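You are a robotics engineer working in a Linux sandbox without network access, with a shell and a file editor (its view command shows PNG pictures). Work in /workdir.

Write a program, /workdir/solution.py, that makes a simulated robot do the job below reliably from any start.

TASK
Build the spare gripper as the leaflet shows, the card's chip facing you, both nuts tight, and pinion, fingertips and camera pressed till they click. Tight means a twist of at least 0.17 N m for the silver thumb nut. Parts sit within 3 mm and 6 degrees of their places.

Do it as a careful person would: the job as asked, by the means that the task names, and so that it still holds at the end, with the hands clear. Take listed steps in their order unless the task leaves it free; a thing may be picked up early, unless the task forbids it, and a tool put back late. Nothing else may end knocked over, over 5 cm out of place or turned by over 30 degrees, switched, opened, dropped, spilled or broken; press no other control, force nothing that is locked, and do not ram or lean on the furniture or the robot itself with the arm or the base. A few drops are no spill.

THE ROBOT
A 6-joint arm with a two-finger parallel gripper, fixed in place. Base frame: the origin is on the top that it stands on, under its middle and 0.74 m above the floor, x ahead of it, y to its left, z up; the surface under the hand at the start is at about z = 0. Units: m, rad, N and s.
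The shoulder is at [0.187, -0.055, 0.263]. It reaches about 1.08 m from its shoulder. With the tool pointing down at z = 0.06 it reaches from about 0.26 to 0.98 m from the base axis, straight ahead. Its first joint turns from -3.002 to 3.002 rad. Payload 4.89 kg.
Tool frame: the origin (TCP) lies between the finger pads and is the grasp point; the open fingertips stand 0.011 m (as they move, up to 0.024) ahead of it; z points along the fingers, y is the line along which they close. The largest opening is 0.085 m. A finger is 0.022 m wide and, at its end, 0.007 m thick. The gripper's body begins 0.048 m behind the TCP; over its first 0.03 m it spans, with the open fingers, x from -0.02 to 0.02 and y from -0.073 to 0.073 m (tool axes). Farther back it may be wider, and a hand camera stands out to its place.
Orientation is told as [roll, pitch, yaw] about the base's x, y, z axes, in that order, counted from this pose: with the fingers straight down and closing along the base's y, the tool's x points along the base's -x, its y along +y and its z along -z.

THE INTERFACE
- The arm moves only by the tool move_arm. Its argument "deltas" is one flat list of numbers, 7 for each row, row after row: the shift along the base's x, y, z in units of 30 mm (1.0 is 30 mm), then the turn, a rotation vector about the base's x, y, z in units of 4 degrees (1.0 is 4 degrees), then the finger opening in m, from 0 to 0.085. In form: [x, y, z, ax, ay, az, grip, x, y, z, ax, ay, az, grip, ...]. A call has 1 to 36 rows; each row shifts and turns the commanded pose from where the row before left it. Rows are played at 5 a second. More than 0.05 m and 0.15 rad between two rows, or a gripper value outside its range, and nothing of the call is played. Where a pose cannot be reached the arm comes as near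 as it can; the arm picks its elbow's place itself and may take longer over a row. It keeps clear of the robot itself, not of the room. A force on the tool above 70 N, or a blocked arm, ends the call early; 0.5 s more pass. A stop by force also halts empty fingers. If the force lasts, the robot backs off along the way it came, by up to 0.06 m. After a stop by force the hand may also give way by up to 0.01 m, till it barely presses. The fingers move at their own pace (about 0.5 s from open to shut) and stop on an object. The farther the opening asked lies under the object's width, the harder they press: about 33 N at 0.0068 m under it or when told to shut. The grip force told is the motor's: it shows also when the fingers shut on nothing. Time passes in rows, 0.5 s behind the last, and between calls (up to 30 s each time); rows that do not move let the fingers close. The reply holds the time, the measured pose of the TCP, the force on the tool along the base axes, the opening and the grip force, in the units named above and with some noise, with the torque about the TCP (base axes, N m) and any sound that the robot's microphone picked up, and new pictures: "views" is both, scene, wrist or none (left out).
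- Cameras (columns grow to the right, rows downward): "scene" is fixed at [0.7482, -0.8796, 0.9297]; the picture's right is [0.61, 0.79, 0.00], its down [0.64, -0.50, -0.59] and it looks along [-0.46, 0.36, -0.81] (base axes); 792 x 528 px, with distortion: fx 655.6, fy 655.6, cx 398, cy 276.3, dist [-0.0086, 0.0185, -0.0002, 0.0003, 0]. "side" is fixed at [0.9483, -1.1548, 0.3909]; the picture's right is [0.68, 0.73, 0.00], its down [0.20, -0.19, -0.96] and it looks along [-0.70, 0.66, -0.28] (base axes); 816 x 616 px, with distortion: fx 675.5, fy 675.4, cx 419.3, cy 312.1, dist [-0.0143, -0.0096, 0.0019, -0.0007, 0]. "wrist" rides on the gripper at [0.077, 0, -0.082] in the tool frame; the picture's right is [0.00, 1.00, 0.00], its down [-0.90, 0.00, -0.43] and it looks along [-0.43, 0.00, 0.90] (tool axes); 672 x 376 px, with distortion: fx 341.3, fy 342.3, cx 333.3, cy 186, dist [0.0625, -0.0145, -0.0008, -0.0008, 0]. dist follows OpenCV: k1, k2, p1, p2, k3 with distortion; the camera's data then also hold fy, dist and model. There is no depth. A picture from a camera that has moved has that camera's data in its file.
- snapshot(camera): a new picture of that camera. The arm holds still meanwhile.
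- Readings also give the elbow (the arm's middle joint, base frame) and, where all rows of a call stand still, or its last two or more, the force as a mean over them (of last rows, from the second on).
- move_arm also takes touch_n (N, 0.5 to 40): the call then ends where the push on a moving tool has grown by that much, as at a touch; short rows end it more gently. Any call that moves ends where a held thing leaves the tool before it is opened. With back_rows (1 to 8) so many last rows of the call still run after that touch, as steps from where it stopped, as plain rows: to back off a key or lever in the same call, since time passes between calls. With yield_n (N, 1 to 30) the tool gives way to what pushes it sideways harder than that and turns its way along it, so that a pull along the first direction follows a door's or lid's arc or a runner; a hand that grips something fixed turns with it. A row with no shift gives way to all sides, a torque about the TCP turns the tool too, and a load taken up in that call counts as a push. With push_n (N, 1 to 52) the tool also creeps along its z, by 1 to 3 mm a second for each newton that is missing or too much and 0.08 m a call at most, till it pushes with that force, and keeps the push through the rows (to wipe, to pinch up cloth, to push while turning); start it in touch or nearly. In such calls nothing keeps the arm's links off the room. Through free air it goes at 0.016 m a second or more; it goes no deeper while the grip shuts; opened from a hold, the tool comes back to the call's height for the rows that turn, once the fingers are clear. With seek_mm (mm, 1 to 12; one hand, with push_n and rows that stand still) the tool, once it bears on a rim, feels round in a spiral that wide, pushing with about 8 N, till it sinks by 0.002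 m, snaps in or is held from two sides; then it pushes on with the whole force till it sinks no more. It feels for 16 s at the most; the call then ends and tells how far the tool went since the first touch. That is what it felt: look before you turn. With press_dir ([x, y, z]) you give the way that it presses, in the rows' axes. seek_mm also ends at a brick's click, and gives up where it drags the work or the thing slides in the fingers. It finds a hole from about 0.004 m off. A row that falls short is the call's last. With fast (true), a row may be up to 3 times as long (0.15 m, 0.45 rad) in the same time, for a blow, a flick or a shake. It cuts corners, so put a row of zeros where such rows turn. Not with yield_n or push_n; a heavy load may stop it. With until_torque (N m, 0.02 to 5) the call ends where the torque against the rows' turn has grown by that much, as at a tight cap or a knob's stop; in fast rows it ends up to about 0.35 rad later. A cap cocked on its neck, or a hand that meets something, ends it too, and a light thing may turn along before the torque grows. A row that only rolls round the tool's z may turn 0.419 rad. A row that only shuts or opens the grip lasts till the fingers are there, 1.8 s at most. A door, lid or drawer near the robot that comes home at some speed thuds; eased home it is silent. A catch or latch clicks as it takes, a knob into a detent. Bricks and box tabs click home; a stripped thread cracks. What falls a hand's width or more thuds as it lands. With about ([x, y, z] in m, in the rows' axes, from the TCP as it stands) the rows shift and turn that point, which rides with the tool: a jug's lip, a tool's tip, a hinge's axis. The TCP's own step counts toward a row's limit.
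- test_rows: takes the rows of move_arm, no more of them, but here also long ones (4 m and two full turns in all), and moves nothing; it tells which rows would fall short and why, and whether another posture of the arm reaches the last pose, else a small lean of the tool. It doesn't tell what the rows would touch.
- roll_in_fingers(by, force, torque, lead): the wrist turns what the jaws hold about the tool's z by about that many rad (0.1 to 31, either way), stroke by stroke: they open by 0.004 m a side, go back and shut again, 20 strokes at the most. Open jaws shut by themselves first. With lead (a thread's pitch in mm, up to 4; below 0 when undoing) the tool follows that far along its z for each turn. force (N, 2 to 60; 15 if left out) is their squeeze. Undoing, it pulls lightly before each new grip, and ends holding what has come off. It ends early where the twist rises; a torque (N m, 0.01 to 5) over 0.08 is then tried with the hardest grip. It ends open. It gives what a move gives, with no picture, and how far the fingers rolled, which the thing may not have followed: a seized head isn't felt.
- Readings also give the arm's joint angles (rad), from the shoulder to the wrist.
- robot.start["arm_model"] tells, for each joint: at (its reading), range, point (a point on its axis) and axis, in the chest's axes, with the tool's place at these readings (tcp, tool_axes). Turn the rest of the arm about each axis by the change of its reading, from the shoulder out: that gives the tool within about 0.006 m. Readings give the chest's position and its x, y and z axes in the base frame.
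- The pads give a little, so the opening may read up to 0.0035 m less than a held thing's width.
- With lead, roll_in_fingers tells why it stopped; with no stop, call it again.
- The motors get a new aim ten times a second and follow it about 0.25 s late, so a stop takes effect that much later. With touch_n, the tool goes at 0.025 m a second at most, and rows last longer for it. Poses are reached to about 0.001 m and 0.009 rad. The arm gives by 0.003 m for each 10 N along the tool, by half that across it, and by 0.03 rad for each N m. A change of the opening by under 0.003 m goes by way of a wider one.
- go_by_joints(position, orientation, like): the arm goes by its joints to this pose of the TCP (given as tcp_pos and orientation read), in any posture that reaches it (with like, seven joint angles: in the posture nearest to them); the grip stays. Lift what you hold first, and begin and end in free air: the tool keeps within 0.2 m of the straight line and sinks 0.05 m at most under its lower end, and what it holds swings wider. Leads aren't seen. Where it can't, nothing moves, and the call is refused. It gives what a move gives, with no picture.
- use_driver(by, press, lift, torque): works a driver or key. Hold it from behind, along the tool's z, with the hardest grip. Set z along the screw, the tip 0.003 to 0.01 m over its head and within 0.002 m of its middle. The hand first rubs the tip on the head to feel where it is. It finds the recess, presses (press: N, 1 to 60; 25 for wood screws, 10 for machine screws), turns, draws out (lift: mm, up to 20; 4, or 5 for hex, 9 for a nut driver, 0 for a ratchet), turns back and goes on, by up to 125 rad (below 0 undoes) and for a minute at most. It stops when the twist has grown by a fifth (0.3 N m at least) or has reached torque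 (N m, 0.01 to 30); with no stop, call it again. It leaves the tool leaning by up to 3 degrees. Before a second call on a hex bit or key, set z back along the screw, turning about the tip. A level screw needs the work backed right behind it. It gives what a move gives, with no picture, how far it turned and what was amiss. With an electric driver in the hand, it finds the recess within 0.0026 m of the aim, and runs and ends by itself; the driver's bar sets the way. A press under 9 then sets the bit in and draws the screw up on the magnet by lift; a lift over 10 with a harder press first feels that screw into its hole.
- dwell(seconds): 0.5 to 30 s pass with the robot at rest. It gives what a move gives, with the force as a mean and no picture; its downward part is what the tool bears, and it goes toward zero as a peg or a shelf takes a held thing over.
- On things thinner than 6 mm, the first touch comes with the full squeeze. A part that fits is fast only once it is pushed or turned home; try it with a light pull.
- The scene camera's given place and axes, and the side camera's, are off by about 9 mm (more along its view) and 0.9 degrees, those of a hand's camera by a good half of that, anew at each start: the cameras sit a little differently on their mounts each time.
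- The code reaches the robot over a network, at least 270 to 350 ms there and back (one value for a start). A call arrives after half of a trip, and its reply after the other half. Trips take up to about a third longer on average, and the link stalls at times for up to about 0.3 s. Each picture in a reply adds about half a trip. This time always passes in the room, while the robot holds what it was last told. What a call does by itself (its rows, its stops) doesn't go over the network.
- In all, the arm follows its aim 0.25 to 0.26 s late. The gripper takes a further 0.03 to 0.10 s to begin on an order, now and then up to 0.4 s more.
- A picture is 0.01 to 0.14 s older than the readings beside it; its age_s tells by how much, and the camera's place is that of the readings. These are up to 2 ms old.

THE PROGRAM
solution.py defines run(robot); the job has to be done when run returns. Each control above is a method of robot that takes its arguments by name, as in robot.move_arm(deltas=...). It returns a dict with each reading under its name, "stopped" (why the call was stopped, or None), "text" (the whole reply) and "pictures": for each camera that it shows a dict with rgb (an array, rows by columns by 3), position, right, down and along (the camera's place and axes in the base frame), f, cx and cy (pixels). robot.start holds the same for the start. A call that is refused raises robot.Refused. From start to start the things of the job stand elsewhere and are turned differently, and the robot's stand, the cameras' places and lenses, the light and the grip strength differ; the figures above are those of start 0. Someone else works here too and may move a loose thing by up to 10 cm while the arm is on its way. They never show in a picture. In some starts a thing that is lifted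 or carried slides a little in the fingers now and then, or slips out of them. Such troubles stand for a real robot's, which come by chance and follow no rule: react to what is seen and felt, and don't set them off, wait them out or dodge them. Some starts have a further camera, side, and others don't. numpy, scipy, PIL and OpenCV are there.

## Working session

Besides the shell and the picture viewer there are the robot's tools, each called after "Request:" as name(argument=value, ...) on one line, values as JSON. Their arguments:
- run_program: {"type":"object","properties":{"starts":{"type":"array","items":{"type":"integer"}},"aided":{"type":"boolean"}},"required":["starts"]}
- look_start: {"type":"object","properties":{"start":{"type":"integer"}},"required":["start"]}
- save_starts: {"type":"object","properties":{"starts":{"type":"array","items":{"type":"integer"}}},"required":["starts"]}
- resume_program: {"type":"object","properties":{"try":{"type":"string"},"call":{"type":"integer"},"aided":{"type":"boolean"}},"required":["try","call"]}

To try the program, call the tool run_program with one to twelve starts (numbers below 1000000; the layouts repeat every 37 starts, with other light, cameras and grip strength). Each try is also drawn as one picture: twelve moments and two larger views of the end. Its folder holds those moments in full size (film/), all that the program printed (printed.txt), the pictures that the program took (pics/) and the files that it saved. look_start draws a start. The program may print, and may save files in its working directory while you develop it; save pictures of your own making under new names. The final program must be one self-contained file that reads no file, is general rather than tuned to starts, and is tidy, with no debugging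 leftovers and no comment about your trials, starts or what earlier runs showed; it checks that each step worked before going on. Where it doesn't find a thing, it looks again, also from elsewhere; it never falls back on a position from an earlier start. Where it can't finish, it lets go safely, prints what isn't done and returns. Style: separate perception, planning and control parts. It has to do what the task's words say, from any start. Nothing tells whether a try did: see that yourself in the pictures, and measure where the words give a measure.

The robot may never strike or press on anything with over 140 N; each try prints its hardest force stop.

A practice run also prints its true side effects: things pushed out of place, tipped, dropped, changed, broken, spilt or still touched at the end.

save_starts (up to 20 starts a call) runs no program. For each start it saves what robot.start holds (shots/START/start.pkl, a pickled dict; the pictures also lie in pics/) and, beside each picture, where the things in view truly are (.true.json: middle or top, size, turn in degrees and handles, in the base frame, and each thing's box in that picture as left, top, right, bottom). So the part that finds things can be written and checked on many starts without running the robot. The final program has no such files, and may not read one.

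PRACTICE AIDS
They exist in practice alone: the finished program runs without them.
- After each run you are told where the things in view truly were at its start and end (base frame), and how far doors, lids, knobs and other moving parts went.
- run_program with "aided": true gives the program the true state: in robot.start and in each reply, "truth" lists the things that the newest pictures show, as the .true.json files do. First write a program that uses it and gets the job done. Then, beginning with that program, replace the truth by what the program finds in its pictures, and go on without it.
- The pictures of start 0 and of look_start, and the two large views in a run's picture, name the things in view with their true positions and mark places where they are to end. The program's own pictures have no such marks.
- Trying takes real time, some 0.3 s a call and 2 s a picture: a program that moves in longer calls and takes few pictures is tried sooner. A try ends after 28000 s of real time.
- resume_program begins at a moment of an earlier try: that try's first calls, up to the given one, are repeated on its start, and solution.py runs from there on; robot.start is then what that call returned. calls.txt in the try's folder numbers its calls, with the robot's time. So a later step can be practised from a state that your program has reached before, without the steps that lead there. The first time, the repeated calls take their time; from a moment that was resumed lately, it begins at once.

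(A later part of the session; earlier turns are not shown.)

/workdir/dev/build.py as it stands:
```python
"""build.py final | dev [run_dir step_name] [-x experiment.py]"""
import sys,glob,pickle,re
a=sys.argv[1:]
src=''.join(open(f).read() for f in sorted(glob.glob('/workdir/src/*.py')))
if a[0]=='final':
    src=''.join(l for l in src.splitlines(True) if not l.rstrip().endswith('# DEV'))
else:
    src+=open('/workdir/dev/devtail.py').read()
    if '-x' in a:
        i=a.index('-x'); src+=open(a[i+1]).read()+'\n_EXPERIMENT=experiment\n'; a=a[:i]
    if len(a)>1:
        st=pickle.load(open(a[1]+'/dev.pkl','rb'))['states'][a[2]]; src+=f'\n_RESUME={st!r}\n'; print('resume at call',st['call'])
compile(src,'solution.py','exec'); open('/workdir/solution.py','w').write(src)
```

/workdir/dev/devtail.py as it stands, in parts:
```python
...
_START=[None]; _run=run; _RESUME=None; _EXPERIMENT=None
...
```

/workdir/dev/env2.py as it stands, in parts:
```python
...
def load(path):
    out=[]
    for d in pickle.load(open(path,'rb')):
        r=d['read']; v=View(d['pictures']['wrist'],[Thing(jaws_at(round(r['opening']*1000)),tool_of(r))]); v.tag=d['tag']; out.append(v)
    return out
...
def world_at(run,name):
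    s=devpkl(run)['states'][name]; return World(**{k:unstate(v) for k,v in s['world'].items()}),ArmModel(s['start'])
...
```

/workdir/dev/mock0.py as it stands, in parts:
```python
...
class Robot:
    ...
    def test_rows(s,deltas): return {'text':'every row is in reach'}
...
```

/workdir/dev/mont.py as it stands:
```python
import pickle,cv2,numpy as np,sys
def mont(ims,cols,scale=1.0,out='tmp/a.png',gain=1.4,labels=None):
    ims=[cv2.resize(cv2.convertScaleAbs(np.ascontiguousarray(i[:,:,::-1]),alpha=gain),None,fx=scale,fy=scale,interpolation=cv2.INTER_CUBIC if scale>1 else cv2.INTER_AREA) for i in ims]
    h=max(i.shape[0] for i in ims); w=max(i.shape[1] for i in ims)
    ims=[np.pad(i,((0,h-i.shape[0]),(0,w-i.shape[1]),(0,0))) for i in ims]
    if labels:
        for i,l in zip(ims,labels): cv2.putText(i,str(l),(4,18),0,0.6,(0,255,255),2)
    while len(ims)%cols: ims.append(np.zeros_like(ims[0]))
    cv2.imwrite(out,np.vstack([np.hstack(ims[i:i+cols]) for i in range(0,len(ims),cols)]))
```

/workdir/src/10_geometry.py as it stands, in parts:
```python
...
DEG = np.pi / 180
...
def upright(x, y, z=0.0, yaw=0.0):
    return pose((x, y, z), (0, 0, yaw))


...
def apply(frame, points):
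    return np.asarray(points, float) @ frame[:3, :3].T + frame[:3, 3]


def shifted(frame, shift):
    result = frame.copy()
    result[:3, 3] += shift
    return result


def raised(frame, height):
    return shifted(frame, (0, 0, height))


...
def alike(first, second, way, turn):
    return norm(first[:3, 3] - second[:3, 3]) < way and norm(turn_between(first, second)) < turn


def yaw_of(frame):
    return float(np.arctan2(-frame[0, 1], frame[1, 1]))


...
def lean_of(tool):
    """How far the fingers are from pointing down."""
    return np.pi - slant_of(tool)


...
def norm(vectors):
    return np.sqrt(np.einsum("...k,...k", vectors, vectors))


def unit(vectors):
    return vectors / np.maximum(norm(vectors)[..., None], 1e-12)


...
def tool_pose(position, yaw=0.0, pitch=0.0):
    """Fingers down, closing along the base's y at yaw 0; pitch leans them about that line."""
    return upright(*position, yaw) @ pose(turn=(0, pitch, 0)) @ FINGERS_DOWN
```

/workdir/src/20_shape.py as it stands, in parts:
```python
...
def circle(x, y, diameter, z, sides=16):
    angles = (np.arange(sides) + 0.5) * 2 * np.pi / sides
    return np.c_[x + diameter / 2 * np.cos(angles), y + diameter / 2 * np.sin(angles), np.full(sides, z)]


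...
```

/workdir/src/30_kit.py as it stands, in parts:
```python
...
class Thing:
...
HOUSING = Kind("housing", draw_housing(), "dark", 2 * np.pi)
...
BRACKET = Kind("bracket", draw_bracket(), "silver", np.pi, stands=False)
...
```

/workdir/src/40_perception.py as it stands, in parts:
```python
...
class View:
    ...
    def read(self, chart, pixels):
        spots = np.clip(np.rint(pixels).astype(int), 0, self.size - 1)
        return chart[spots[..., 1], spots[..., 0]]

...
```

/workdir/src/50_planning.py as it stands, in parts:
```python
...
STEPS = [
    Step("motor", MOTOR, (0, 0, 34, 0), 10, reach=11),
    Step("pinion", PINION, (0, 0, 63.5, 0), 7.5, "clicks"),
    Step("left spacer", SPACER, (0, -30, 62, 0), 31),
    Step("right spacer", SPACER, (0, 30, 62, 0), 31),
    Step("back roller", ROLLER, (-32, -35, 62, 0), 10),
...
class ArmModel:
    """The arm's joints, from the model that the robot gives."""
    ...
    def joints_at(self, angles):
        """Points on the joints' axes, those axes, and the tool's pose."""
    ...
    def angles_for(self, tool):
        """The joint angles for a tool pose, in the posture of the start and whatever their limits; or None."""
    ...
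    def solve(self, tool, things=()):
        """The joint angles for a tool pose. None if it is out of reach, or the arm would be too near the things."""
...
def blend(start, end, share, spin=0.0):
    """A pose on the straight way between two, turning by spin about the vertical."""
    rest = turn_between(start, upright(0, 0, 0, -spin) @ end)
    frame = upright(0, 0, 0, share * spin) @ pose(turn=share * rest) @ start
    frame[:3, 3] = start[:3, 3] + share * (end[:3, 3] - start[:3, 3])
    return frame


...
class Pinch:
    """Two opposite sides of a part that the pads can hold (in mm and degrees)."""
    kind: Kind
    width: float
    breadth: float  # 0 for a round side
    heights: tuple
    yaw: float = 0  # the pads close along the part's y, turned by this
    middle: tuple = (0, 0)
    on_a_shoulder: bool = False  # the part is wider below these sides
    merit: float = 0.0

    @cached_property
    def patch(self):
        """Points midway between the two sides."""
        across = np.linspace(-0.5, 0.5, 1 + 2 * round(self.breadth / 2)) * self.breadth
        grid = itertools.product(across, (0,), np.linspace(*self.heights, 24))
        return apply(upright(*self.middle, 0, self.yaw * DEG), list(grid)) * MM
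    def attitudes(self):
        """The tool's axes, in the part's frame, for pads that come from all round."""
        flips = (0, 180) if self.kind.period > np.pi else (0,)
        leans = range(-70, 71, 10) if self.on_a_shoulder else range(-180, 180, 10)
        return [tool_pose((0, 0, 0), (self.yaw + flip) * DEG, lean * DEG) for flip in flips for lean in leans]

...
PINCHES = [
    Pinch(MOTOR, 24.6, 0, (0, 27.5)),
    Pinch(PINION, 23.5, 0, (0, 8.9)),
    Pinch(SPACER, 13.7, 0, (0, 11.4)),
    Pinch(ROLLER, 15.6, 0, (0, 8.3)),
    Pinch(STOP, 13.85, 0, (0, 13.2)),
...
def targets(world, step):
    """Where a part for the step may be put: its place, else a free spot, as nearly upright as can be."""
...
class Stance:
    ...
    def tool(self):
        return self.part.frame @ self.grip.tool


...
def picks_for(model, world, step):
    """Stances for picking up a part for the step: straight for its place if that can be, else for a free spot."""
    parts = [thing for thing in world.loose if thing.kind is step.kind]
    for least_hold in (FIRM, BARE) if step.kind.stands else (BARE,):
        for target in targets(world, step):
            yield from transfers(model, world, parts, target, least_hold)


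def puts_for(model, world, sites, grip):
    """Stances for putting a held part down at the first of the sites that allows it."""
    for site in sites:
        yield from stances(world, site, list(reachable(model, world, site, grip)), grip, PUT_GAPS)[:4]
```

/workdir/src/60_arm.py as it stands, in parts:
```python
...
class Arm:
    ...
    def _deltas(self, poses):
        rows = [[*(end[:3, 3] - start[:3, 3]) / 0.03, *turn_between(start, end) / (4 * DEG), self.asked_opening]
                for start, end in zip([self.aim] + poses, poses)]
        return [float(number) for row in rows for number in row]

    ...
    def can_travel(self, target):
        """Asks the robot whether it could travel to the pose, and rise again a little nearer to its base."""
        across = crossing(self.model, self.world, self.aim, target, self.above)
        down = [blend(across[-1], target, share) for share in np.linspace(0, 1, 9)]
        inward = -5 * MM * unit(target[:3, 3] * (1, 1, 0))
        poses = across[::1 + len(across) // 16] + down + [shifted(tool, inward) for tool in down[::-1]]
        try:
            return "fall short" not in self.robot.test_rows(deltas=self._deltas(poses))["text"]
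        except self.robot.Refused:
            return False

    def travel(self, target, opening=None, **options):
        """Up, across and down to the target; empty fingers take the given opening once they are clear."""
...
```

```bash
cd /workdir
export OMP_NUM_THREADS=1 OPENBLAS_NUM_THREADS=1 && cat > tmp/i8.py <<'EOF'
exec(open('dev/env2.py').read())
w,model=world_at(sys.argv[1],'motor')
for s in STEPS[:13]:
    w.done.append(s.name); w.loose.remove([t for t in w.loose if t.kind is s.kind][0])
b=[t for t in w.loose if t.kind is BRACKET][0]; print(b.frame[:3,3]*1000,yaw_of(b.frame)/DEG)
for pinch in PINCHES:
    if pinch.kind is not BRACKET: continue
    for fl in (0,np.pi):
      for att in pinch.attitudes():
        t=b.frame@upright(0,0,0,fl)@shifted(att,(0,0,0.067)); a=model.angles_for(t)
        if lean_of(t)<62*DEG: print(pinch.width,round(yaw_of(t)/DEG),round(np.arcsin((upright(0,0,0,-yaw_of(t))@t)[0,2])/DEG),None if a is None else a/DEG,model.solve(t,w.things) is not None, model.joints_at(a)[0][3:].ravel()*1000 if a is not None else '')
EOF
python3 tmp/i8.py 022_start15
```

```text
[ 170.7 -196.1    8. ] 108.87164077552153
17 109 61 [-83.4  28.5 127.   95.3 100.9 174.3] False [ 108.8 -362.   279.7  234.9 -347.5  279.8  212.1 -314.2  144.2]
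17 109 51 [-84.2  21.6 132.8 104.3 100.3 172. ] False [ 100.3 -323.5  304.5  226.6 -310.5  304.6  207.7 -301.   164.7]
17 109 41 [-85.2  14.8 138.9 113.8  99.4 169.5] False [  90.9 -280.8  322.3  217.4 -270.   322.4  202.2 -284.7  182.5]
17 109 31 [-86.6   8.3 145.3 123.7  98.2 166.8] True [  81.  -235.   332.7  207.8 -227.4  332.7  195.8 -265.6  197. ]
17 109 21 [-88.6   2.2 152.  134.2  96.5 163.7] True [  71.6 -187.   335.1  198.5 -184.   335.1  188.7 -244.5  207.6]
17 109 11 [-91.6  -3.2 159.  145.7  94.1 159.9] False [  63.3 -137.2  329.9  190.2 -140.7  329.9  180.8 -221.5  214.2]
17 109 1 [-95.9  -7.  166.3 158.7  90.7 155.2] False [  58.1  -87.4  318.2  184.4 -100.4  318.2  173.1 -198.7  217.1]
17 109 -9 [-103.1   -3.6  174.7  179.1   85.5  148.3] False [  59.3  -34.7  299.9  183.   -63.3  299.9  165.1 -175.1  215. ]
17 109 -19 [-118.1  -39.3  182.   156.2   76.4  134.6] False [  81.1   24.2  280.3  193.1  -35.6  280.3  157.2 -152.6  209.3]
17 109 -29 None False 
17 109 -39 None False 
17 109 -49 None False 
17 109 -59 None False 
17 -71 59 None False 
17 -71 49 None False 
17 -71 39 None False 
17 -71 29 None False 
17 -71 19 [-118.1  -39.4  181.9  156.1   76.4  -45.4] False [  81.    24.2  280.3  193.   -35.6  280.3  157.2 -152.6  209.3]
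17 -71 9 [-103.1   -3.6  174.7  179.1   85.5  -31.7] False [  59.3  -34.7  299.9  183.   -63.3  299.9  165.1 -175.1  215. ]
17 -71 -1 [-95.9  -6.9 166.3 158.7  90.7 -24.8] False [  58.1  -87.4  318.2  184.4 -100.4  318.2  173.  -198.7  217.1]
17 -71 -11 [-91.6  -3.2 159.  145.7  94.1 -20.1] False [  63.3 -137.3  329.9  190.2 -140.7  329.9  180.8 -221.6  214.1]
17 -71 -21 [-88.6   2.2 152.  134.2  96.5 -16.3] True [  71.6 -187.1  335.1  198.5 -184.   335.1  188.6 -244.5  207.6]
17 -71 -31 [-86.6   8.3 145.3 123.7  98.2 -13.2] True [  81.  -235.   332.6  207.8 -227.4  332.7  195.8 -265.7  197. ]
17 -71 -41 [-85.2  14.8 138.9 113.8  99.4 -10.5] True [  90.8 -280.8  322.3  217.4 -270.1  322.4  202.2 -284.7  182.4]
17 -71 -51 [-84.2  21.6 132.8 104.3 100.3  -8. ] True [ 100.3 -323.5  304.5  226.6 -310.5  304.5  207.7 -301.1  164.7]
17 -71 -61 [-83.4  28.5 127.   95.3 100.9  -5.7] True [ 108.8 -362.1  279.7  234.9 -347.5  279.8  212.  -314.2  144.2]
27.5 -161 60 [-46.2  26.1 147.6 136.6 141.7 132.9] True [ 224.4 -161.   255.1  315.9  -73.   255.1  288.7 -158.   145.3]
27.5 -161 50 [-50.4  21.2 152.1 149.5 135.8 120.5] True [ 192.5 -149.2  269.8  290.3  -68.3  269.9  275.5 -162.8  165.6]
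27.5 -161 40 [-56.2  16.4 156.1 159.3 128.5 109.2] True [ 161.  -138.5  282.2  266.6  -67.8  282.2  259.1 -168.7  183.3]
27.5 -161 30 [-63.8  11.2 159.7 165.7 120.   98.5] False [ 130.4 -127.   292.9  244.3  -70.9  292.9  240.  -175.4  197.6]
27.5 -161 20 [-73.2   5.6 162.7 168.2 110.4  87.8] False [ 101.8 -113.9  302.2  223.3  -77.1  302.2  218.9 -182.8  208.2]
27.5 -161 10 [-84.2  -0.6 165.  165.9 100.3  76.8] False [  77.4  -99.8  310.5  203.7  -86.8  310.5  196.3 -190.7  214.8]
27.5 -161 0 [-95.9  -7.  166.3 158.7  90.7  65.2] False [  58.1  -87.4  318.2  184.4 -100.4  318.2  173.  -198.7  217.1]
27.5 -161 -10 [-107.2  -11.4  166.3  148.4   82.7   53.6] False [  42.4  -81.   324.8  163.7 -118.5  324.8  149.7 -206.6  215.1]
27.5 -161 -20 [-116.9  -11.7  165.1  138.5   77.    42.7] False [  26.   -82.9  328.7  139.3 -140.2  328.7  127.  -214.3  208.8]
27.5 -161 -30 [-124.4   -7.5  163.1  130.7   73.4   33.3] False [   5.7  -92.1  327.4  110.5 -163.7  327.5  105.7 -221.4  198.4]
27.5 -161 -40 [-129.9   -0.3  160.3  124.4   71.3   25.5] False [ -19.  -105.7  319.6   78.4 -187.1  319.7   86.2 -227.8  184.4]
27.5 -161 -50 [-133.8    8.4  157.   118.9   70.1   19.1] False [ -46.3 -121.2  304.3   45.4 -209.1  304.3   69.5 -233.3  167. ]
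27.5 -161 -60 [-136.5   17.5  153.2  113.4   69.3   13.8] False [ -73.8 -136.9  281.5   13.6 -229.   281.6   55.8 -237.6  146.8]
27.5 19 60 [-136.5   17.5  153.2  113.4   69.3 -166.2] False [ -73.8 -137.   281.6   13.6 -229.   281.6   55.8 -237.6  146.9]
27.5 19 50 [-133.8    8.4  157.   118.9   70.  -160.9] False [ -46.3 -121.2  304.3   45.4 -209.1  304.3   69.5 -233.3  167. ]
27.5 19 40 [-129.9   -0.3  160.3  124.4   71.3 -154.5] False [ -19.  -105.8  319.7   78.4 -187.1  319.7   86.3 -227.8  184.4]
27.5 19 30 [-124.4   -7.5  163.1  130.7   73.4 -146.7] False [   5.7  -92.1  327.5  110.5 -163.7  327.5  105.7 -221.5  198.4]
27.5 19 20 [-116.8  -11.7  165.1  138.5   77.  -137.3] False [  26.   -83.   328.7  139.3 -140.2  328.7  127.  -214.3  208.8]
27.5 19 10 [-107.2  -11.4  166.3  148.5   82.7 -126.4] False [  42.4  -81.   324.8  163.7 -118.5  324.8  149.7 -206.7  215.1]
27.5 19 0 [ -95.9   -6.9  166.3  158.7   90.7 -114.8] False [  58.1  -87.4  318.2  184.4 -100.4  318.2  173.1 -198.7  217.1]
27.5 19 -10 [ -84.1   -0.6  165.   165.9  100.3 -103.2] False [  77.4  -99.8  310.5  203.7  -86.8  310.5  196.4 -190.7  214.8]
27.5 19 -20 [-73.2   5.6 162.7 168.2 110.4 -92.2] False [ 101.9 -114.   302.2  223.4  -77.2  302.2  218.9 -182.9  208.2]
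27.5 19 -30 [-63.8  11.2 159.7 165.7 120.  -81.5] False [ 130.4 -127.1  292.9  244.3  -70.9  292.9  240.1 -175.5  197.6]
27.5 19 -40 [-56.2  16.4 156.1 159.3 128.5 -70.8] True [ 161.1 -138.5  282.2  266.6  -67.9  282.2  259.1 -168.7  183.3]
27.5 19 -50 [-50.4  21.2 152.1 149.5 135.8 -59.5] True [ 192.5 -149.3  269.8  290.3  -68.3  269.8  275.5 -162.9  165.6]
27.5 19 -60 [-46.2  26.1 147.6 136.6 141.7 -47.1] True [ 224.4 -161.   255.   315.9  -73.   255.1  288.7 -158.   145.3]
```

```bash
cd /workdir && export OMP_NUM_THREADS=1 OPENBLAS_NUM_THREADS=1 && cat > tmp/i9.py <<'EOF'
exec(open('dev/env2.py').read())
w,model=world_at(sys.argv[1],'motor')
for s in STEPS[:13]:
    w.done.append(s.name); w.loose.remove([t for t in w.loose if t.kind is s.kind][0])
sh=[];t0=time.time()
for i,p in enumerate(itertools.islice(picks_for(model,w,STEPS[13]),2000)):
    if not any(alike(p.tool,t,0.012,7*DEG) for t in sh):
        sh.append(p.tool); put=next(puts_for(model,w,targets(w,STEPS[13]),p.grip))
        print(i,round(time.time()-t0),p.grip.width,round(yaw_of(p.tool)/DEG),round(lean_of(p.tool)/DEG),p.tool[:3,3]*1000,model.angles_for(p.tool)/DEG,bool(put.site.step))
print(i,time.time()-t0)
EOF
timeout 300 python3 tmp/i9.py 022_start15
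cat > dev/ex_body.py <<'EOF'
def experiment(b):
    arm=b.arm; rng=np.random.default_rng(1); out=[]
    b.world.housing=Thing(HOUSING,upright(0.27,-0.49))
    arm.travel(tool_pose((0.33,-0.33,0.25),-70*DEG))
    while len(out)<700:
        t=tool_pose((rng.uniform(0.12,0.3),rng.uniform(-0.33,-0.08),rng.uniform(0.02,0.16)),rng.uniform(-220,80)*DEG,rng.uniform(-60,60)*DEG)
        a=arm.model.solve(t)
        if a is None or (a[2]<135*DEG and rng.random()<0.85): continue
        spin=arm.model.spin(arm.aim,t); hi=raised(t,0.25-t[2,3])
        arm.asked_opening=0.04
        poses=[blend(arm.aim,t,s,spin) for s in (0.25,0.5,0.75,1)]
        try: r=arm.robot.test_rows(deltas=arm._deltas(poses))['text']
        except arm.robot.Refused as e: r='REFUSED '+str(e)
        out.append((t,a,r))
    _pickle.dump((out,_START[0]),open('body.pkl','wb'))
EOF
python3 dev/build.py dev -x dev/ex_body.py
```

```text
0 1 0.017 -71 21 [ 172.8 -200.7   80. ] [-88.4   1.4 151.1 132.6  96.4 -16.1] True
11 2 0.017 109 21 [ 172.8 -200.7   80. ] [-88.4   1.4 151.1 132.6  96.4 163.9] True
39 4 0.017 -71 31 [ 173.8 -203.7   81.4] [-86.3   7.8 143.9 121.8  98.  -12.9] True
48 4 0.017 109 31 [ 173.8 -203.7   81.4] [-86.3   7.8 143.9 121.7  98.  167.1] True
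80 6 0.017 -71 41 [ 174.9 -206.7   81.3] [-84.8  14.7 137.1 111.8  99.2 -10.2] True
94 7 0.0275 19 40 [ 178.8 -194.5   78.4] [-54.7  14.9 155.1 155.7 128.2 -68.9] True
95 8 0.017 -71 41 [ 170.9 -195.2   82.6] [-85.2  13.3 138.9 112.3  99.5 -10.5] True
103 8 0.0275 -161 40 [ 178.8 -194.5   78.4] [-54.7  14.9 155.1 155.7 128.2 111.1] True
136 10 0.017 -71 51 [ 175.8 -209.5   80.2] [-83.7  21.9 130.6 102.3 100.   -7.7] True
151 11 0.0275 19 50 [ 180.8 -193.8   77.5] [-48.6  20.2 150.8 145.5 135.1 -57.2] True
167 11 0.0275 -161 50 [ 180.8 -193.8   77.5] [-48.7  20.2 150.8 145.5 135.1 122.8] True
198 12 0.017 -71 61 [ 176.7 -212.    78.2] [-83.   29.2 124.4  93.2 100.5  -5.5] True
209 12 0.0275 19 60 [ 182.4 -193.2   75.9] [-44.3  25.6 145.9 132.6 140.5 -44.7] True
226 12 0.0275 -161 60 [ 182.4 -193.2   75.9] [-44.3  25.6 146.  132.6 140.5 135.3] True
459 23.857698917388916
```

Request:
run_program(starts=[15], aided=true)

```text
start 15: the program ran to its end; ended at 319 s after 701 calls; force stops 0; side effects: none; picture: runs/023_start15/film.png
truly, at the start (base frame, m): gear motor middle [0.384, -0.619, 0.019], turned 89.0 degrees; teal cover plate middle [0.319, -0.69, 0.004], turned 97.0 degrees; blue spacer middle [0.33, -0.859, 0.006], turned 52.0 degrees; steel roller middle [0.293, -0.867, 0.005], turned 53.0 degrees; red end stop middle [0.441, -0.185, 0.007], turned 71.0 degrees; toothed rack middle [0.237, -0.73, 0.016], turned 85.0 degrees; orange finger middle [0.265, -0.373, 0.037], turned 125.0 degrees; blue spacer middle [0.29, -0.779, 0.006], turned 113.0 degrees; steel roller middle [0.252, -0.865, 0.005], turned 83.0 degrees; red end stop middle [0.325, -0.09, 0.007], turned 108.0 degrees; toothed rack middle [0.167, -0.678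, 0.016], turned 99.0 degrees; orange finger middle [0.259, -0.294, 0.037], turned 78.0 degrees; green circuit card middle [0.196, -0.268, 0.031], turned 109.0 degrees; camera bracket middle [0.171, -0.197, 0.045], turned 109.0 degrees; brass pinion middle [0.449, -0.635, 0.005], turned 79.0 degrees; rubber fingertip middle [0.45, -0.397, 0.012], turned 75.0 degrees
truly, at the end (base frame, m): gear motor middle [0.384, -0.619, 0.019], turned 89.0 degrees; teal cover plate middle [0.319, -0.69, 0.004], turned 97.0 degrees; blue spacer middle [0.33, -0.859, 0.006], turned 52.0 degrees; steel roller middle [0.293, -0.867, 0.005], turned 53.0 degrees; red end stop middle [0.441, -0.185, 0.007], turned 71.0 degrees; toothed rack middle [0.237, -0.73, 0.016], turned 85.0 degrees; orange finger middle [0.265, -0.373, 0.037], turned 125.0 degrees; blue spacer middle [0.29, -0.779, 0.006], turned 113.0 degrees; steel roller middle [0.252, -0.865, 0.005], turned 83.0 degrees; red end stop middle [0.325, -0.09, 0.007], turned 108.0 degrees; toothed rack middle [0.167, -0.678, 0.016], turned 99.0 degrees; orange finger middle [0.259, -0.294, 0.037], turned 78.0 degrees; green circuit card middle [0.196, -0.268, 0.031], turned 109.0 degrees; camera bracket middle [0.171, -0.197, 0.045], turned 109.0 degrees; brass pinion middle [0.449, -0.635, 0.005], turned 79.0 degrees; rubber fingertip middle [0.45, -0.397, 0.012], turned 75.0 degrees
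```

```bash
cd /workdir && export OMP_NUM_THREADS=1 OPENBLAS_NUM_THREADS=1 && cat > tmp/j1.py <<'EOF'
exec(open('dev/env2.py').read())
import collections
out,st=pickle.load(open('runs/023_start15/body.pkl','rb')); m=ArmModel(st)
print(collections.Counter(re.sub(r'[\d.]+ (m|rad)','#',r)[:170] for t,a,r in out).most_common(12))
y=np.array([('row 4: the arm would meet' in r) for t,a,r in out]); ok=np.array(['fall short' not in r for t,a,r in out])
print(y.sum(),ok.sum())
def seg(a,b,n=12): return np.linspace(a,b,n)
F={}
rows=[]
for t,a,r in out:
    p,ax,_=m.joints_at(a)
    parts={'fore':seg(p[2],p[3]),'w1':p[3:4],'w12':seg(p[3],p[4]),'w2':p[4:5],'w23':seg(p[4],p[5]),'w3':p[5:6],'tool':apply(t,seg((0,0,-0.2),(0,0,-0.05))),'cam':apply(t,[(0.077,0,-0.09)]),'tcp':t[None,:3,3],'w1cap':p[3:4]-0.05*ax[3]*np.sign(ax[3]@(p[4]-p[3]))}
    up=p[2]+ax[1]*(ax[1]@(p[1]-p[2]))
    body={'axis':seg((0.06,0,0),(0.06,0,0.3),30),'shoulder':p[1:2],'upper':seg(p[1],up,30),'sh0':np.array([[0.06,0,0.263]])}
    rows.append({f'{k}-{j}':cdist(v,u).min() for k,v in parts.items() for j,u in body.items()}|{'-elbow':-a[2]})
keys=list(rows[0]); X=np.array([[r[k] for k in keys] for r in rows])
left=y.copy()
for it in range(4):
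    th=X[ok].min(0); th2=np.sort(X[ok],0)[1]; cover=((X<th2)&left[:,None]).sum(0); o=np.argsort(-cover)[:4]
    print([(keys[i],round(th[i],3),round(th2[i],3),cover[i]) for i in o]); left&=~(X[:,o[0]]<th2[o[0]]); print('left',left.sum())
EOF
timeout 300 python3 tmp/j1.py
```

```text
[('every row is in reach', 550), ("would fall short: row 4 (row 4: the arm would meet the robot's body; short by # and #; no clear posture reaches the last pose from here; it does with the tool turned by [", 87), ("would fall short: row 4 (row 4: the arm would meet the robot's body; short by # and #; no clear posture reaches the last pose from here)", 31), ("would fall short: row 3, 4 (row 3: the arm would meet the robot's body; short by # and #; no clear posture reaches the last pose from here)", 11), ("would fall short: row 3, 4 (row 3: the arm would meet the robot's body; short by # and #; no clear posture reaches the last pose from here; it does with the tool turned b", 9), ("would fall short: row 3, 4 (row 3: the arm would meet the robot's body; short by # and #; another posture of the arm reaches the last pose)", 6), ("would fall short: row 4 (row 4: the arm would meet the robot's body; short by # and #; another posture of the arm reaches the last pose)", 3), ("would fall short: row 2, 3, 4 (row 2: the arm would meet the robot's body; short by # and #; no clear posture reaches the last pose from here)", 2), ("would fall short: row 2, 3, 4 (row 2: the arm would meet the robot's body; short by # and #; no clear posture reaches the last pose from here; it does with the tool turne", 1)]
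121 550
[('cam-axis', np.float64(0.124), np.float64(0.16), np.int64(10)), ('tcp-shoulder', np.float64(0.163), np.float64(0.168), np.int64(10)), ('tcp-upper', np.float64(0.163), np.float64(0.168), np.int64(10)), ('w3-axis', np.float64(0.217), np.float64(0.219), np.int64(9))]
left 111
[('tcp-upper', np.float64(0.163), np.float64(0.168), np.int64(7)), ('tcp-shoulder', np.float64(0.163), np.float64(0.168), np.int64(7)), ('tool-shoulder', np.float64(0.148), np.float64(0.155), np.int64(5)), ('tool-upper', np.float64(0.148), np.float64(0.155), np.int64(5))]
left 104
[('w23-shoulder', np.float64(0.151), np.float64(0.156), np.int64(2)), ('fore-upper', np.float64(0.131), np.float64(0.131), np.int64(1)), ('tool-upper', np.float64(0.148), np.float64(0.155), np.int64(1)), ('tool-axis', np.float64(0.167), np.float64(0.173), np.int64(1))]
left 102
[('fore-upper', np.float64(0.131), np.float64(0.131), np.int64(1)), ('tool-axis', np.float64(0.167), np.float64(0.173), np.int64(1)), ('tcp-axis', np.float64(0.137), np.float64(0.137), np.int64(1)), ('fore-shoulder', np.float64(0.205), np.float64(0.206), np.int64(0))]
left 101
```

```bash
cd /workdir && export OMP_NUM_THREADS=1 OPENBLAS_NUM_THREADS=1 && cat >> tmp/j1.py <<'EOF'
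A=np.array([a for t,a,r in out])/DEG; P=np.array([m.joints_at(a)[0] for t,a,r in out])*1000; T=np.array([t[:3,3] for t,a,r in out])*1000
def sc(u,v,l):
    im=np.full((380,380,3),255,np.uint8); U=(u-u.min())/np.ptp(u)*360+10; V=370-(v-v.min())/np.ptp(v)*340
    for i in range(len(u)): cv2.circle(im,(int(U[i]),int(V[i])),2,(0,160,0) if ok[i] else (255,0,0) if y[i] else (0,0,255),-1)
    cv2.putText(im,f"{l} {u.min():.0f}..{u.max():.0f} / {v.min():.0f}..{v.max():.0f}",(2,14),0,0.45,(0,0,0),1); return im
ims=[sc(A[:,2],A[:,3],'q3 q4'),sc(A[:,2],A[:,1],'q3 q2'),sc(A[:,3],A[:,4],'q4 q5'),sc(A[:,0],A[:,2],'q1 q3'),sc(P[:,3,0],P[:,3,1],'w1 xy'),sc(P[:,4,0],P[:,4,1],'w2 xy'),sc(np.hypot(P[:,3,0]-60,P[:,3,1]),P[:,3,2],'w1 r z'),sc(T[:,0],T[:,1],'tcp xy')]
mont(ims,4,1.0,out='/workdir/tmp/a.png',gain=1.0)
EOF
timeout 300 python3 tmp/j1.py >/dev/null
```

```text
(no output)
```

View /workdir/tmp/a.png

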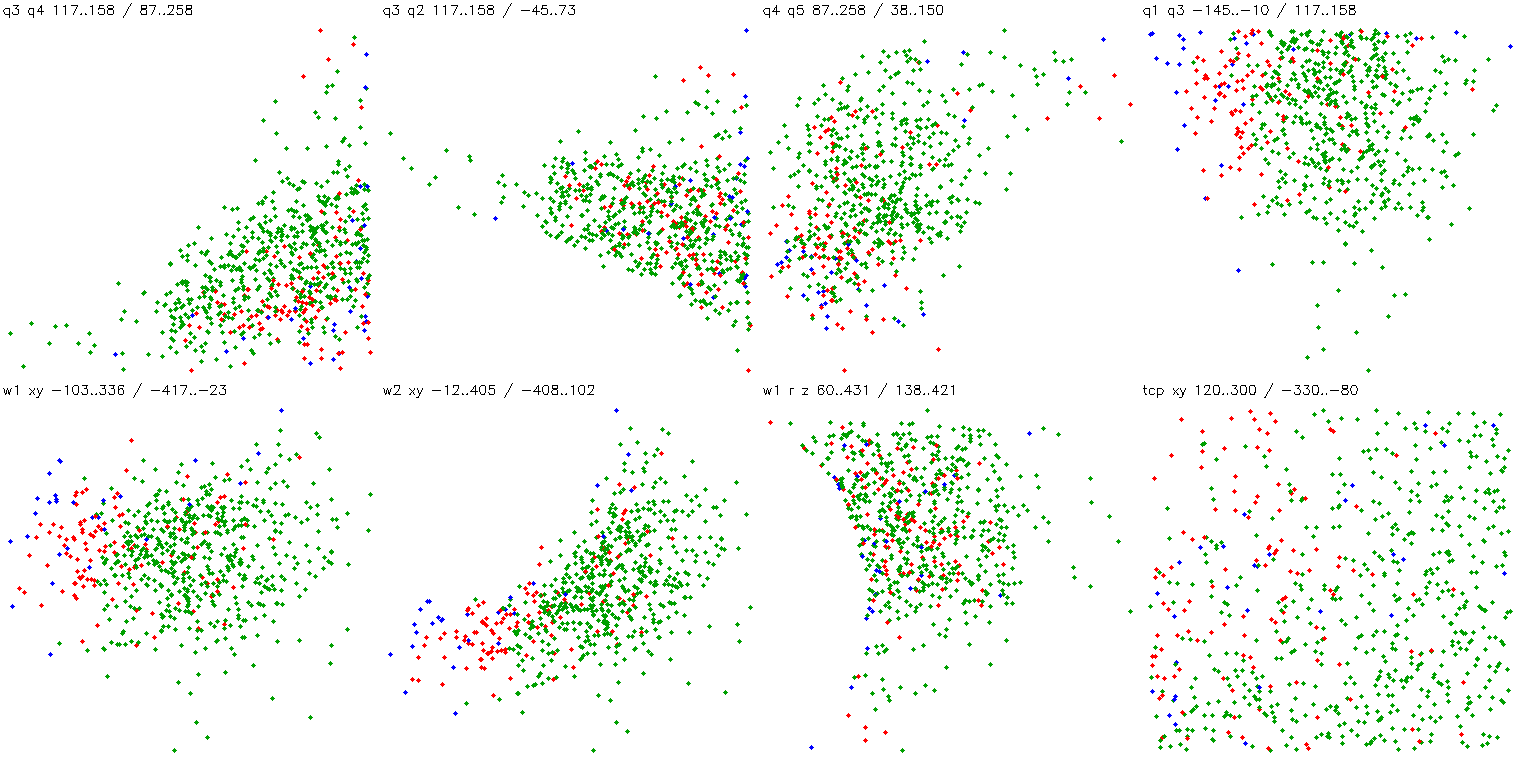

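```bash
cd /workdir && export OMP_NUM_THREADS=1 OPENBLAS_NUM_THREADS=1 && cat > tmp/j2.py <<'EOF'
exec(open('tmp/j1.py').read().split('left=y.copy()')[0])
A=np.array([a for t,a,r in out])/DEG; P=np.array([m.joints_at(a)[0] for t,a,r in out])
best=[]
for mx,my in itertools.product(np.arange(-0.2,0,0.01),np.arange(-0.3,-0.05,0.01)):
    d=np.array([norm(np.linspace(p[2,:2],p[3,:2],12)-(mx,my)).min() for p in P]); th=np.sort(d[ok])[1]
    best.append((((d<th)&~ok).sum(),mx,my,th))
print(sorted(best)[-3:]); _,mx,my,th=sorted(best)[-1]
d=np.array([norm(np.linspace(p[2,:2],p[3,:2],12)-(mx,my)).min() for p in P])
for i in np.flatnonzero(~ok&(d>=th)):
    t,a,r=out[i]; print(t[:3,3]*1000,round(yaw_of(t)/DEG),round(np.arcsin((upright(0,0,0,-yaw_of(t))@t)[0,2])/DEG),A[i].round(),'cam',apply(t,(0.077,0,-0.09))*1000,r[18:27],re.findall(r'short by ([\d.]+)',r)[0])
EOF
timeout 300 python3 tmp/j2.py
```

```text
[('every row is in reach', 550), ("would fall short: row 4 (row 4: the arm would meet the robot's body; short by # and #; no clear posture reaches the last pose from here; it does with the tool turned by [", 87), ("would fall short: row 4 (row 4: the arm would meet the robot's body; short by # and #; no clear posture reaches the last pose from here)", 31), ("would fall short: row 3, 4 (row 3: the arm would meet the robot's body; short by # and #; no clear posture reaches the last pose from here)", 11), ("would fall short: row 3, 4 (row 3: the arm would meet the robot's body; short by # and #; no clear posture reaches the last pose from here; it does with the tool turned b", 9), ("would fall short: row 3, 4 (row 3: the arm would meet the robot's body; short by # and #; another posture of the arm reaches the last pose)", 6), ("would fall short: row 4 (row 4: the arm would meet the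 robot's body; short by # and #; another posture of the arm reaches the last pose)", 3), ("would fall short: row 2, 3, 4 (row 2: the arm would meet the robot's body; short by # and #; no clear posture reaches the last pose from here)", 2), ("would fall short: row 2, 3, 4 (row 2: the arm would meet the robot's body; short by # and #; no clear posture reaches the last pose from here; it does with the tool turne", 1)]
121 550
[(np.int64(70), np.float64(-0.13999999999999996), np.float64(-0.17999999999999988), np.float64(0.14694958960886098)), (np.int64(70), np.float64(-0.12999999999999995), np.float64(-0.17999999999999988), np.float64(0.13728253701885393)), (np.int64(71), np.float64(-0.2), np.float64(-0.1899999999999999), np.float64(0.2065515785104751))]
[ 255.1 -259.9   87.9] 74 -55 [ -47.   57.  156.  250.  135. -136.] cam [ 263.3 -230.7  202.4] row 4 (ro 0.007
[ 166.9 -232.1   94.7] -173 27 [-71.   5. 154. 153. 116. 103.] cam [ 275.4 -218.1  140.2] row 4 (ro 0.016
[ 276.6 -280.7   34.6] -102 44 [-54.  57. 153. 243. 121.  39.] cam [ 300.8 -165.4   46.8] row 4 (ro 0.019
[ 221.1 -135.5  150.1] 42 44 [-114.  -20.  154.   93.   74. -162.] cam [ 133.6 -214.5  161.9] row 3, 4  0.011
[178.9 -97.2 130.8] -104 -43 [-103.  -12.  153.   98.   89.    1.] cam [ 177.7 -102.   249.1] row 4 (ro 0.027
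[ 190.8 -141.5  109.8] -52 -22 [-77. -12. 154. 123.  99. -24.] cam [ 167.1 -111.   221.8] row 4 (ro 0.004
[ 297.1 -200.   149.1] 14 46 [-106.  -16.  158.  114.   52. -130.] cam [ 182.7 -229.5  156.8] row 3, 4  0.004
[ 214.9 -188.8   50. ] -124 -30 [-100.   10.  154.  136.   78.   22.] cam [ 226.9 -171.3  166.6] row 4 (ro 0.033
[ 162.8 -154.1   47.8] -52 -37 [-78.  15. 149. 130. 105. -22.] cam [ 157.7 -147.5  166. ] row 4 (ro 0.074
[ 167.5 -245.9   87.9] -160 28 [-70.  10. 156. 167. 118.  89.] cam [ 271.3 -208.   130.6] row 4 (ro 0.026
[ 193.9 -200.1   72.7] -75 -21 [-86.   4. 150. 134.  94. -10.] cam [ 183.5 -161.8  184.3] row 4 (ro 0.02
[ 127.  -201.8  100.3] -38 -45 [-78.  11. 141. 115. 117. -31.] cam [ 134.4 -207.7  218.3] row 4 (ro 0.01
[ 182.6 -185.6  111.4] -97 -29 [-95.  -4. 147. 114.  89.   2.] cam [ 185.3 -162.7  227.6] row 4 (ro 0.014
[ 243.5 -113.7  140.2] 42 36 [-107.  -30.  158.   96.   72. -154.] cam [ 158.3 -191.5  166.8] row 4 (ro 0.066
[ 186.8 -229.1   91.8] -115 -28 [-100.    3.  146.  122.   83.   13.] cam [ 197.4 -206.   207.5] row 4 (ro 0.022
[ 186.2 -219.3  103.6] 52 24 [-104.   -6.  151.  124.   81. -158.] cam [ 121.  -303.9  154.9] row 4 (ro 0.011
[ 169.3 -159.3   61.7] -110 -27 [-104.    1.  158.  132.   87.    5.] cam [ 178.8 -132.9  176.8] row 4 (ro 0.073
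[ 214.2 -195.3   40.1] -105 -39 [-93.  19. 144. 125.  83.   9.] cam [ 215.2 -191.7  158.5] row 4 (ro 0.034
[ 172.8 -148.1  138.3] -118 -36 [-110.  -15.  151.  100.   85.    7.] cam [ 177.3 -139.9  256.4] row 4 (ro 0.007
[ 150.8 -243.6  110. ] -137 -18 [-110.   -9.  152.  127.   82.   26.] cam [ 183.5 -213.1  219.7] row 4 (ro 0.01
[136.1 -87.3 133.2] -18 -34 [-66. -22. 158. 111. 115. -42.] cam [124.2 -83.4 251. ] row 4 (ro 0.013
[ 179.9 -109.7   53.8] -55 -46 [-73.  17. 146. 119. 103. -12.] cam [ 186.6 -119.4  171.7] row 4 (ro 0.052
[ 121.3 -267.7   64. ] -164 34 [-77.  23. 157. 182. 123.  86.] cam [ 230.7 -236.    96.5] row 4 (ro 0.033
[ 162.8 -129.3   92. ] -44 -49 [-71.  12. 144. 109. 109. -18.] cam [ 175.1 -141.4  209.2] row 4 (ro 0.048
[ 132.2 -231.6   36.4] -137 58 [-56.  73. 158. 245. 147.  73.] cam [ 217.8 -151.6   18.9] row 2, 3, 0.01
[ 203.1 -239.8   60.5] 35 28 [-107.    8.  153.  139.   73. -145.] cam [ 112.6 -303.   103.4] row 4 (ro 0.015
[ 174.  -107.4   85.8] 154 45 [-58.   9. 148. 117. 113. 156.] cam [ 280.6 -158.3   94.2] row 4 (ro 0.017
[ 267.4 -105.9   26.8] -132 31 [-30.  28. 158. 179. 120. 104.] cam [342.6 -22.6  64.7] row 3, 4  0.014
[ 240.9 -231.    81.5] 17 41 [-113.    5.  157.  133.   59. -138.] cam [ 128.6 -264.8   98. ] row 3, 4  0.017
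[180.5 -82.9  97.3] -50 -29 [-72. -11. 157. 119. 101. -20.] cam [165.2 -64.9 213.4] row 4 (ro 0.03
[291.6 -91.8 116.1] -108 50 [-10.  15. 156. 162. 139. 102.] cam [327.5  21.1 115. ] row 3, 4  0.034
[ 147.2 -174.1   93.3] 157 49 [-66.  13. 143. 116. 121. 149.] cam [ 256.1 -220.7   93.3] row 4 (ro 0.012
[ 137.6 -227.8   60.4] -24 -25 [-82.  12. 152. 150. 111. -55.] cam [ 109.4 -215.3  174.8] row 4 (ro 0.009
[ 162.6 -140.4   35.6] 142 35 [-72.  17. 153. 140. 109. 151.] cam [ 253.4 -210.6   64.6] row 4 (ro 0.028
[ 179.2 -181.9   88. ] -117 -22 [-103.   -8.  157.  127.   85.   13.] cam [ 196.4 -148.8  200.4] row 4 (ro 0.04
[ 157.2 -108.5  100.1] -11 -48 [-53.   6. 151. 118. 120. -32.] cam [ 171.7 -111.3  217.6] row 4 (ro 0.024
[146.3 -95.7 138.7] -99 -36 [-108.  -24.  155.   96.   95.   -7.] cam [147.7 -86.3 256.7] row 4 (ro 0.051
[170.3 -81.   95.9] -111 -53 [-112.    3.  155.  106.   90.   -0.] cam [ 161.1 -104.7  211.6] row 4 (ro 0.052
[ 141.3 -175.    85.8] -37 -55 [-71.  19. 138. 108. 118. -22.] cam [ 164.7 -192.4  200.6] row 4 (ro 0.032
[174.9 -94.2  87.1] -15 -52 [-49.  13. 146. 113. 117. -23.] cam [ 197.7 -100.1  203.2] row 4 (ro 0.014
[ 145.9 -122.3   83.6] -1 -42 [-56.   6. 158. 136. 123. -46.] cam [ 149.2 -122.4  202. ] row 4 (ro 0.046
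[262.9 -97.1 157.4] 60 45 [ -94.  -16.  151.   93.   72. -161.] cam [ 203.7 -199.3  166.5] row 4 (ro 0.063
[ 121.4 -261.1   54.8] -17 -16 [-91.  13. 155. 163. 106. -74.] cam [  75.3 -246.7  163. ] row 4 (ro 0.027
[ 172.3 -194.2   52.6] -147 54 [-45.  37. 157. 179. 142. 109.] cam [ 271.  -129.3   43.4] row 3, 4  0.055
[ 241.8 -186.1   29.8] 35 43 [-109.   21.  157.  141.   66. -151.] cam [ 145.  -252.7   43.9] row 3, 4  0.054
[211.7 -96.1  70. ] -83 -53 [-82.  18. 144. 109.  89.   0.] cam [ 215.1 -122.2  185.5] row 4 (ro 0.023
[ 184.9 -154.    78.8] -105 -39 [-99.   6. 150. 117.  87.   4.] cam [ 185.7 -151.1  197.2] row 4 (ro 0.048
[ 183.4 -183.1   99.8] 33 -51 [-43.  17. 157. 158. 139. -69.] cam [ 201.8 -171.1  216.2] row 4 (ro 0.006
[ 130.9 -195.8   70. ] -77 -29 [-97.   6. 149. 128. 100. -18.] cam [ 125.5 -173.1  186.1] row 4 (ro 0.054
[ 192.6 -138.2  107.3] 55 33 [-109.  -15.  157.  110.   81. -166.] cam [ 127.1 -231.   141.1] row 4 (ro 0.006
[ 123.2 -197.1   57.3] 154 49 [-73.  21. 144. 128. 123. 145.] cam [ 229.9 -248.6   58.7] row 4 (ro 0.074
[ 122.9 -261.2   83.1] 154 43 [-78.  17. 139. 126. 122. 137.] cam [ 228.2 -313.6   97.1] row 4 (ro 0.032
[210.5 -94.4  86.9] -99 -49 [-93.   8. 150. 109.  85.   4.] cam [ 207.8 -111.7  204. ] row 4 (ro 0.007
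[ 199.8 -198.1   78.3] 67 24 [ -97.    1.  152.  130.   83. -165.] cam [ 157.4 -296.5  128.7] row 4 (ro 0.014
[ 207.6 -247.7   33.3] -135 -14 [-96.  15. 155. 159.  81.  38.] cam [ 244.4 -211.   139.7] row 4 (ro 0.019
[ 191.7 -183.5  102.8] -118 -23 [-101.  -10.  154.  122.   83.   16.] cam [ 208.4 -152.4  215.9] row 4 (ro 0.015
[ 231.4 -201.2   70.5] -109 -48 [-93.  19. 137. 110.  79.  11.] cam [ 226.6 -215.4  187.9] row 4 (ro 0.005
[ 271.6 -211.8  114.4] 18 41 [-107.   -7.  158.  125.   57. -132.] cam [ 160.  -247.1  132.5] row 4 (ro 0.049
[ 146.5 -110.9   66.5] -47 -50 [-74.  16. 148. 117. 110. -18.] cam [ 159.8 -125.2  183.3] row 4 (ro 0.088
[182.8 -88.6  96. ] 28 -59 [-24.  15. 151. 121. 133. -34.] cam [216.1 -70.9 208.3] row 4 (ro 0.006
[ 184.2 -135.    99.8] -54 -34 [-75.  -0. 149. 117. 102. -18.] cam [ 175.8 -123.3  217.3] row 4 (ro 0.022
[ 186.  -175.9  159.5] 19 15 [-112.  -45.  158.  103.   79. -131.] cam [  93.6 -207.3  226.5] row 4 (ro 0.023
[ 188.1 -217.8   74.1] -84 -37 [-89.  14. 138. 115.  93.  -3.] cam [ 187.4 -210.9  192.4] row 4 (ro 0.019
[ 130.7 -113.9  102.5] -89 -45 [-103.    1.  151.  107.   99.  -10.] cam [ 130.9 -123.7  220.6] row 4 (ro 0.039
[161.1 -86.2  49.5] 152 41 [-61.  14. 155. 133. 111. 154.] cam [ 264.3 -141.9   66.4] row 4 (ro 0.037
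[ 203.1 -182.9   75.8] -65 -14 [-82.  -1. 156. 141.  94. -16.] cam [ 181.3 -135.1  181.9] row 4 (ro 0.005
[ 132.5 -292.5   62.3] -139 48 [-70.  50. 158. 229. 134.  61.] cam [ 222.1 -215.1   65.8] row 3, 4  0.029
[ 139.4 -243.    43.8] 13 -40 [-68.  29. 155. 176. 129. -78.] cam [ 137.5 -243.4  162.2] row 4 (ro 0.045
[ 123.8 -245.5   22.6] -31 -18 [-91.  21. 154. 166. 106. -58.] cam [  85.6 -222.5  132.3] row 4 (ro 0.012
[ 251.4 -314.9   77.2] 77 -55 [ -58.   60.  152.  258.  126. -150.] cam [ 258.  -285.9  191.8] row 4 (ro 0.009
[ 211.8 -215.4   24.5] 57 49 [-103.   27.  141.  121.   75. -166.] cam [ 147.1 -314.5   26.2] row 4 (ro 0.055
[ 137.1 -169.9   72.6] -91 -44 [-101.   13.  144.  114.   96.   -7.] cam [ 137.  -176.7  190.9] row 4 (ro 0.078
[ 161.4 -286.1   25. ] -138 34 [-72.  46. 157. 219. 121.  62.] cam [ 246.6 -210.    56.2] row 4 (ro 0.036
[ 198.3 -326.    38.8] 56 -49 [ -63.   55.  151.  234.  131. -129.] cam [ 207.6 -312.3  156.1] row 4 (ro 0.008
[ 157.8 -197.4   48.9] -85 -31 [-95.  13. 148. 130.  95.  -8.] cam [ 156.2 -177.9  165.7] row 4 (ro 0.063
[ 183.  -236.5  102.6] -135 -26 [-106.   -3.  150.  124.   78.   26.] cam [ 204.2 -215.2  217.2] row 4 (ro 0.017
[ 197.8 -145.    91.3] -90 -48 [-89.  12. 142. 106.  90.   0.] cam [ 197.9 -159.9  208.8] row 4 (ro 0.023
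[258.  -91.3  46.9] 66 45 [ -91.   15.  156.  128.   74. -164.] cam [ 210.9 -199.6   56.1] row 3, 4  0.077
[172.2 -86.8  44.5] -51 -52 [-69.  22. 147. 119. 104. -12.] cam [ 186.6 -104.6  160.7] row 4 (ro 0.068
```

```bash
cd /workdir && export OMP_NUM_THREADS=1 OPENBLAS_NUM_THREADS=1 && cat > tmp/j2.py <<'EOF'
exec(open('tmp/j1.py').read().split('left=y.copy()')[0].replace('print(coll','(coll'))
A=np.array([a for t,a,r in out])/DEG; P=np.array([m.joints_at(a)[0] for t,a,r in out])
d=np.array([norm(np.linspace(p[2,:2],p[3,:2],12)-(-0.13,-0.18)).min() for p in P])
sel=d>0.14; bad=~ok[sel]; Xs=X[sel]; res=[]
for j,k in enumerate(keys):
    o=np.argsort(Xs[:,j]); gain=np.cumsum(np.where(bad[o],1,-1)); i=gain.argmax(); res.append((gain[i],k,round(Xs[o[i],j],3),bad[o][:i+1].sum(),i+1))
print(bad.sum(),sel.sum()); print(sorted(res)[::-1][:6])
T=np.array([t for t,a,r in out])[sel]; Z=T[:,:3,2]; toward=-unit((T[:,:3,3]-(0.06,0,0))*(1,1,0))
def sc(u,v,l):
    im=np.full((380,380,3),255,np.uint8); U=(u-u.min())/np.ptp(u)*360+10; V=370-(v-v.min())/np.ptp(v)*340
    for i in range(len(u)): cv2.circle(im,(int(U[i]),int(V[i])),2,(255,0,0) if bad[i] else (0,160,0),-1)
    cv2.putText(im,f"{l} {u.min():.0f}..{u.max():.0f} / {v.min():.0f}..{v.max():.0f}",(2,14),0,0.45,(0,0,0),1); return im
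A=A[sel]; r=norm((T[:,:3,3]-(0.06,0,0))*(1,1,0))*1000
mont([sc(r,(Z*toward).sum(1)*100,'r lean'),sc(r,T[:,2,3]*1000,'r z'),sc(T[:,0,3]*1000,T[:,1,3]*1000,'xy'),sc(A[:,2],A[:,3],'q3q4')],4,1.0,out='/workdir/tmp/a.png',gain=1.0)
EOF
timeout 300 python3 tmp/j2.py
```

```text
121 550
77 624
[(np.int64(10), 'tcp-axis', np.float64(0.163), np.int64(14), np.int64(18)), (np.int64(9), 'tool-axis', np.float64(0.185), np.int64(12), np.int64(15)), (np.int64(8), 'w3-axis', np.float64(0.22), np.int64(10), np.int64(12)), (np.int64(7), 'w3-upper', np.float64(0.188), np.int64(11), np.int64(15)), (np.int64(7), 'w3-shoulder', np.float64(0.188), np.int64(11), np.int64(15)), (np.int64(7), 'tcp-upper', np.float64(0.162), np.int64(7), np.int64(7))]
```

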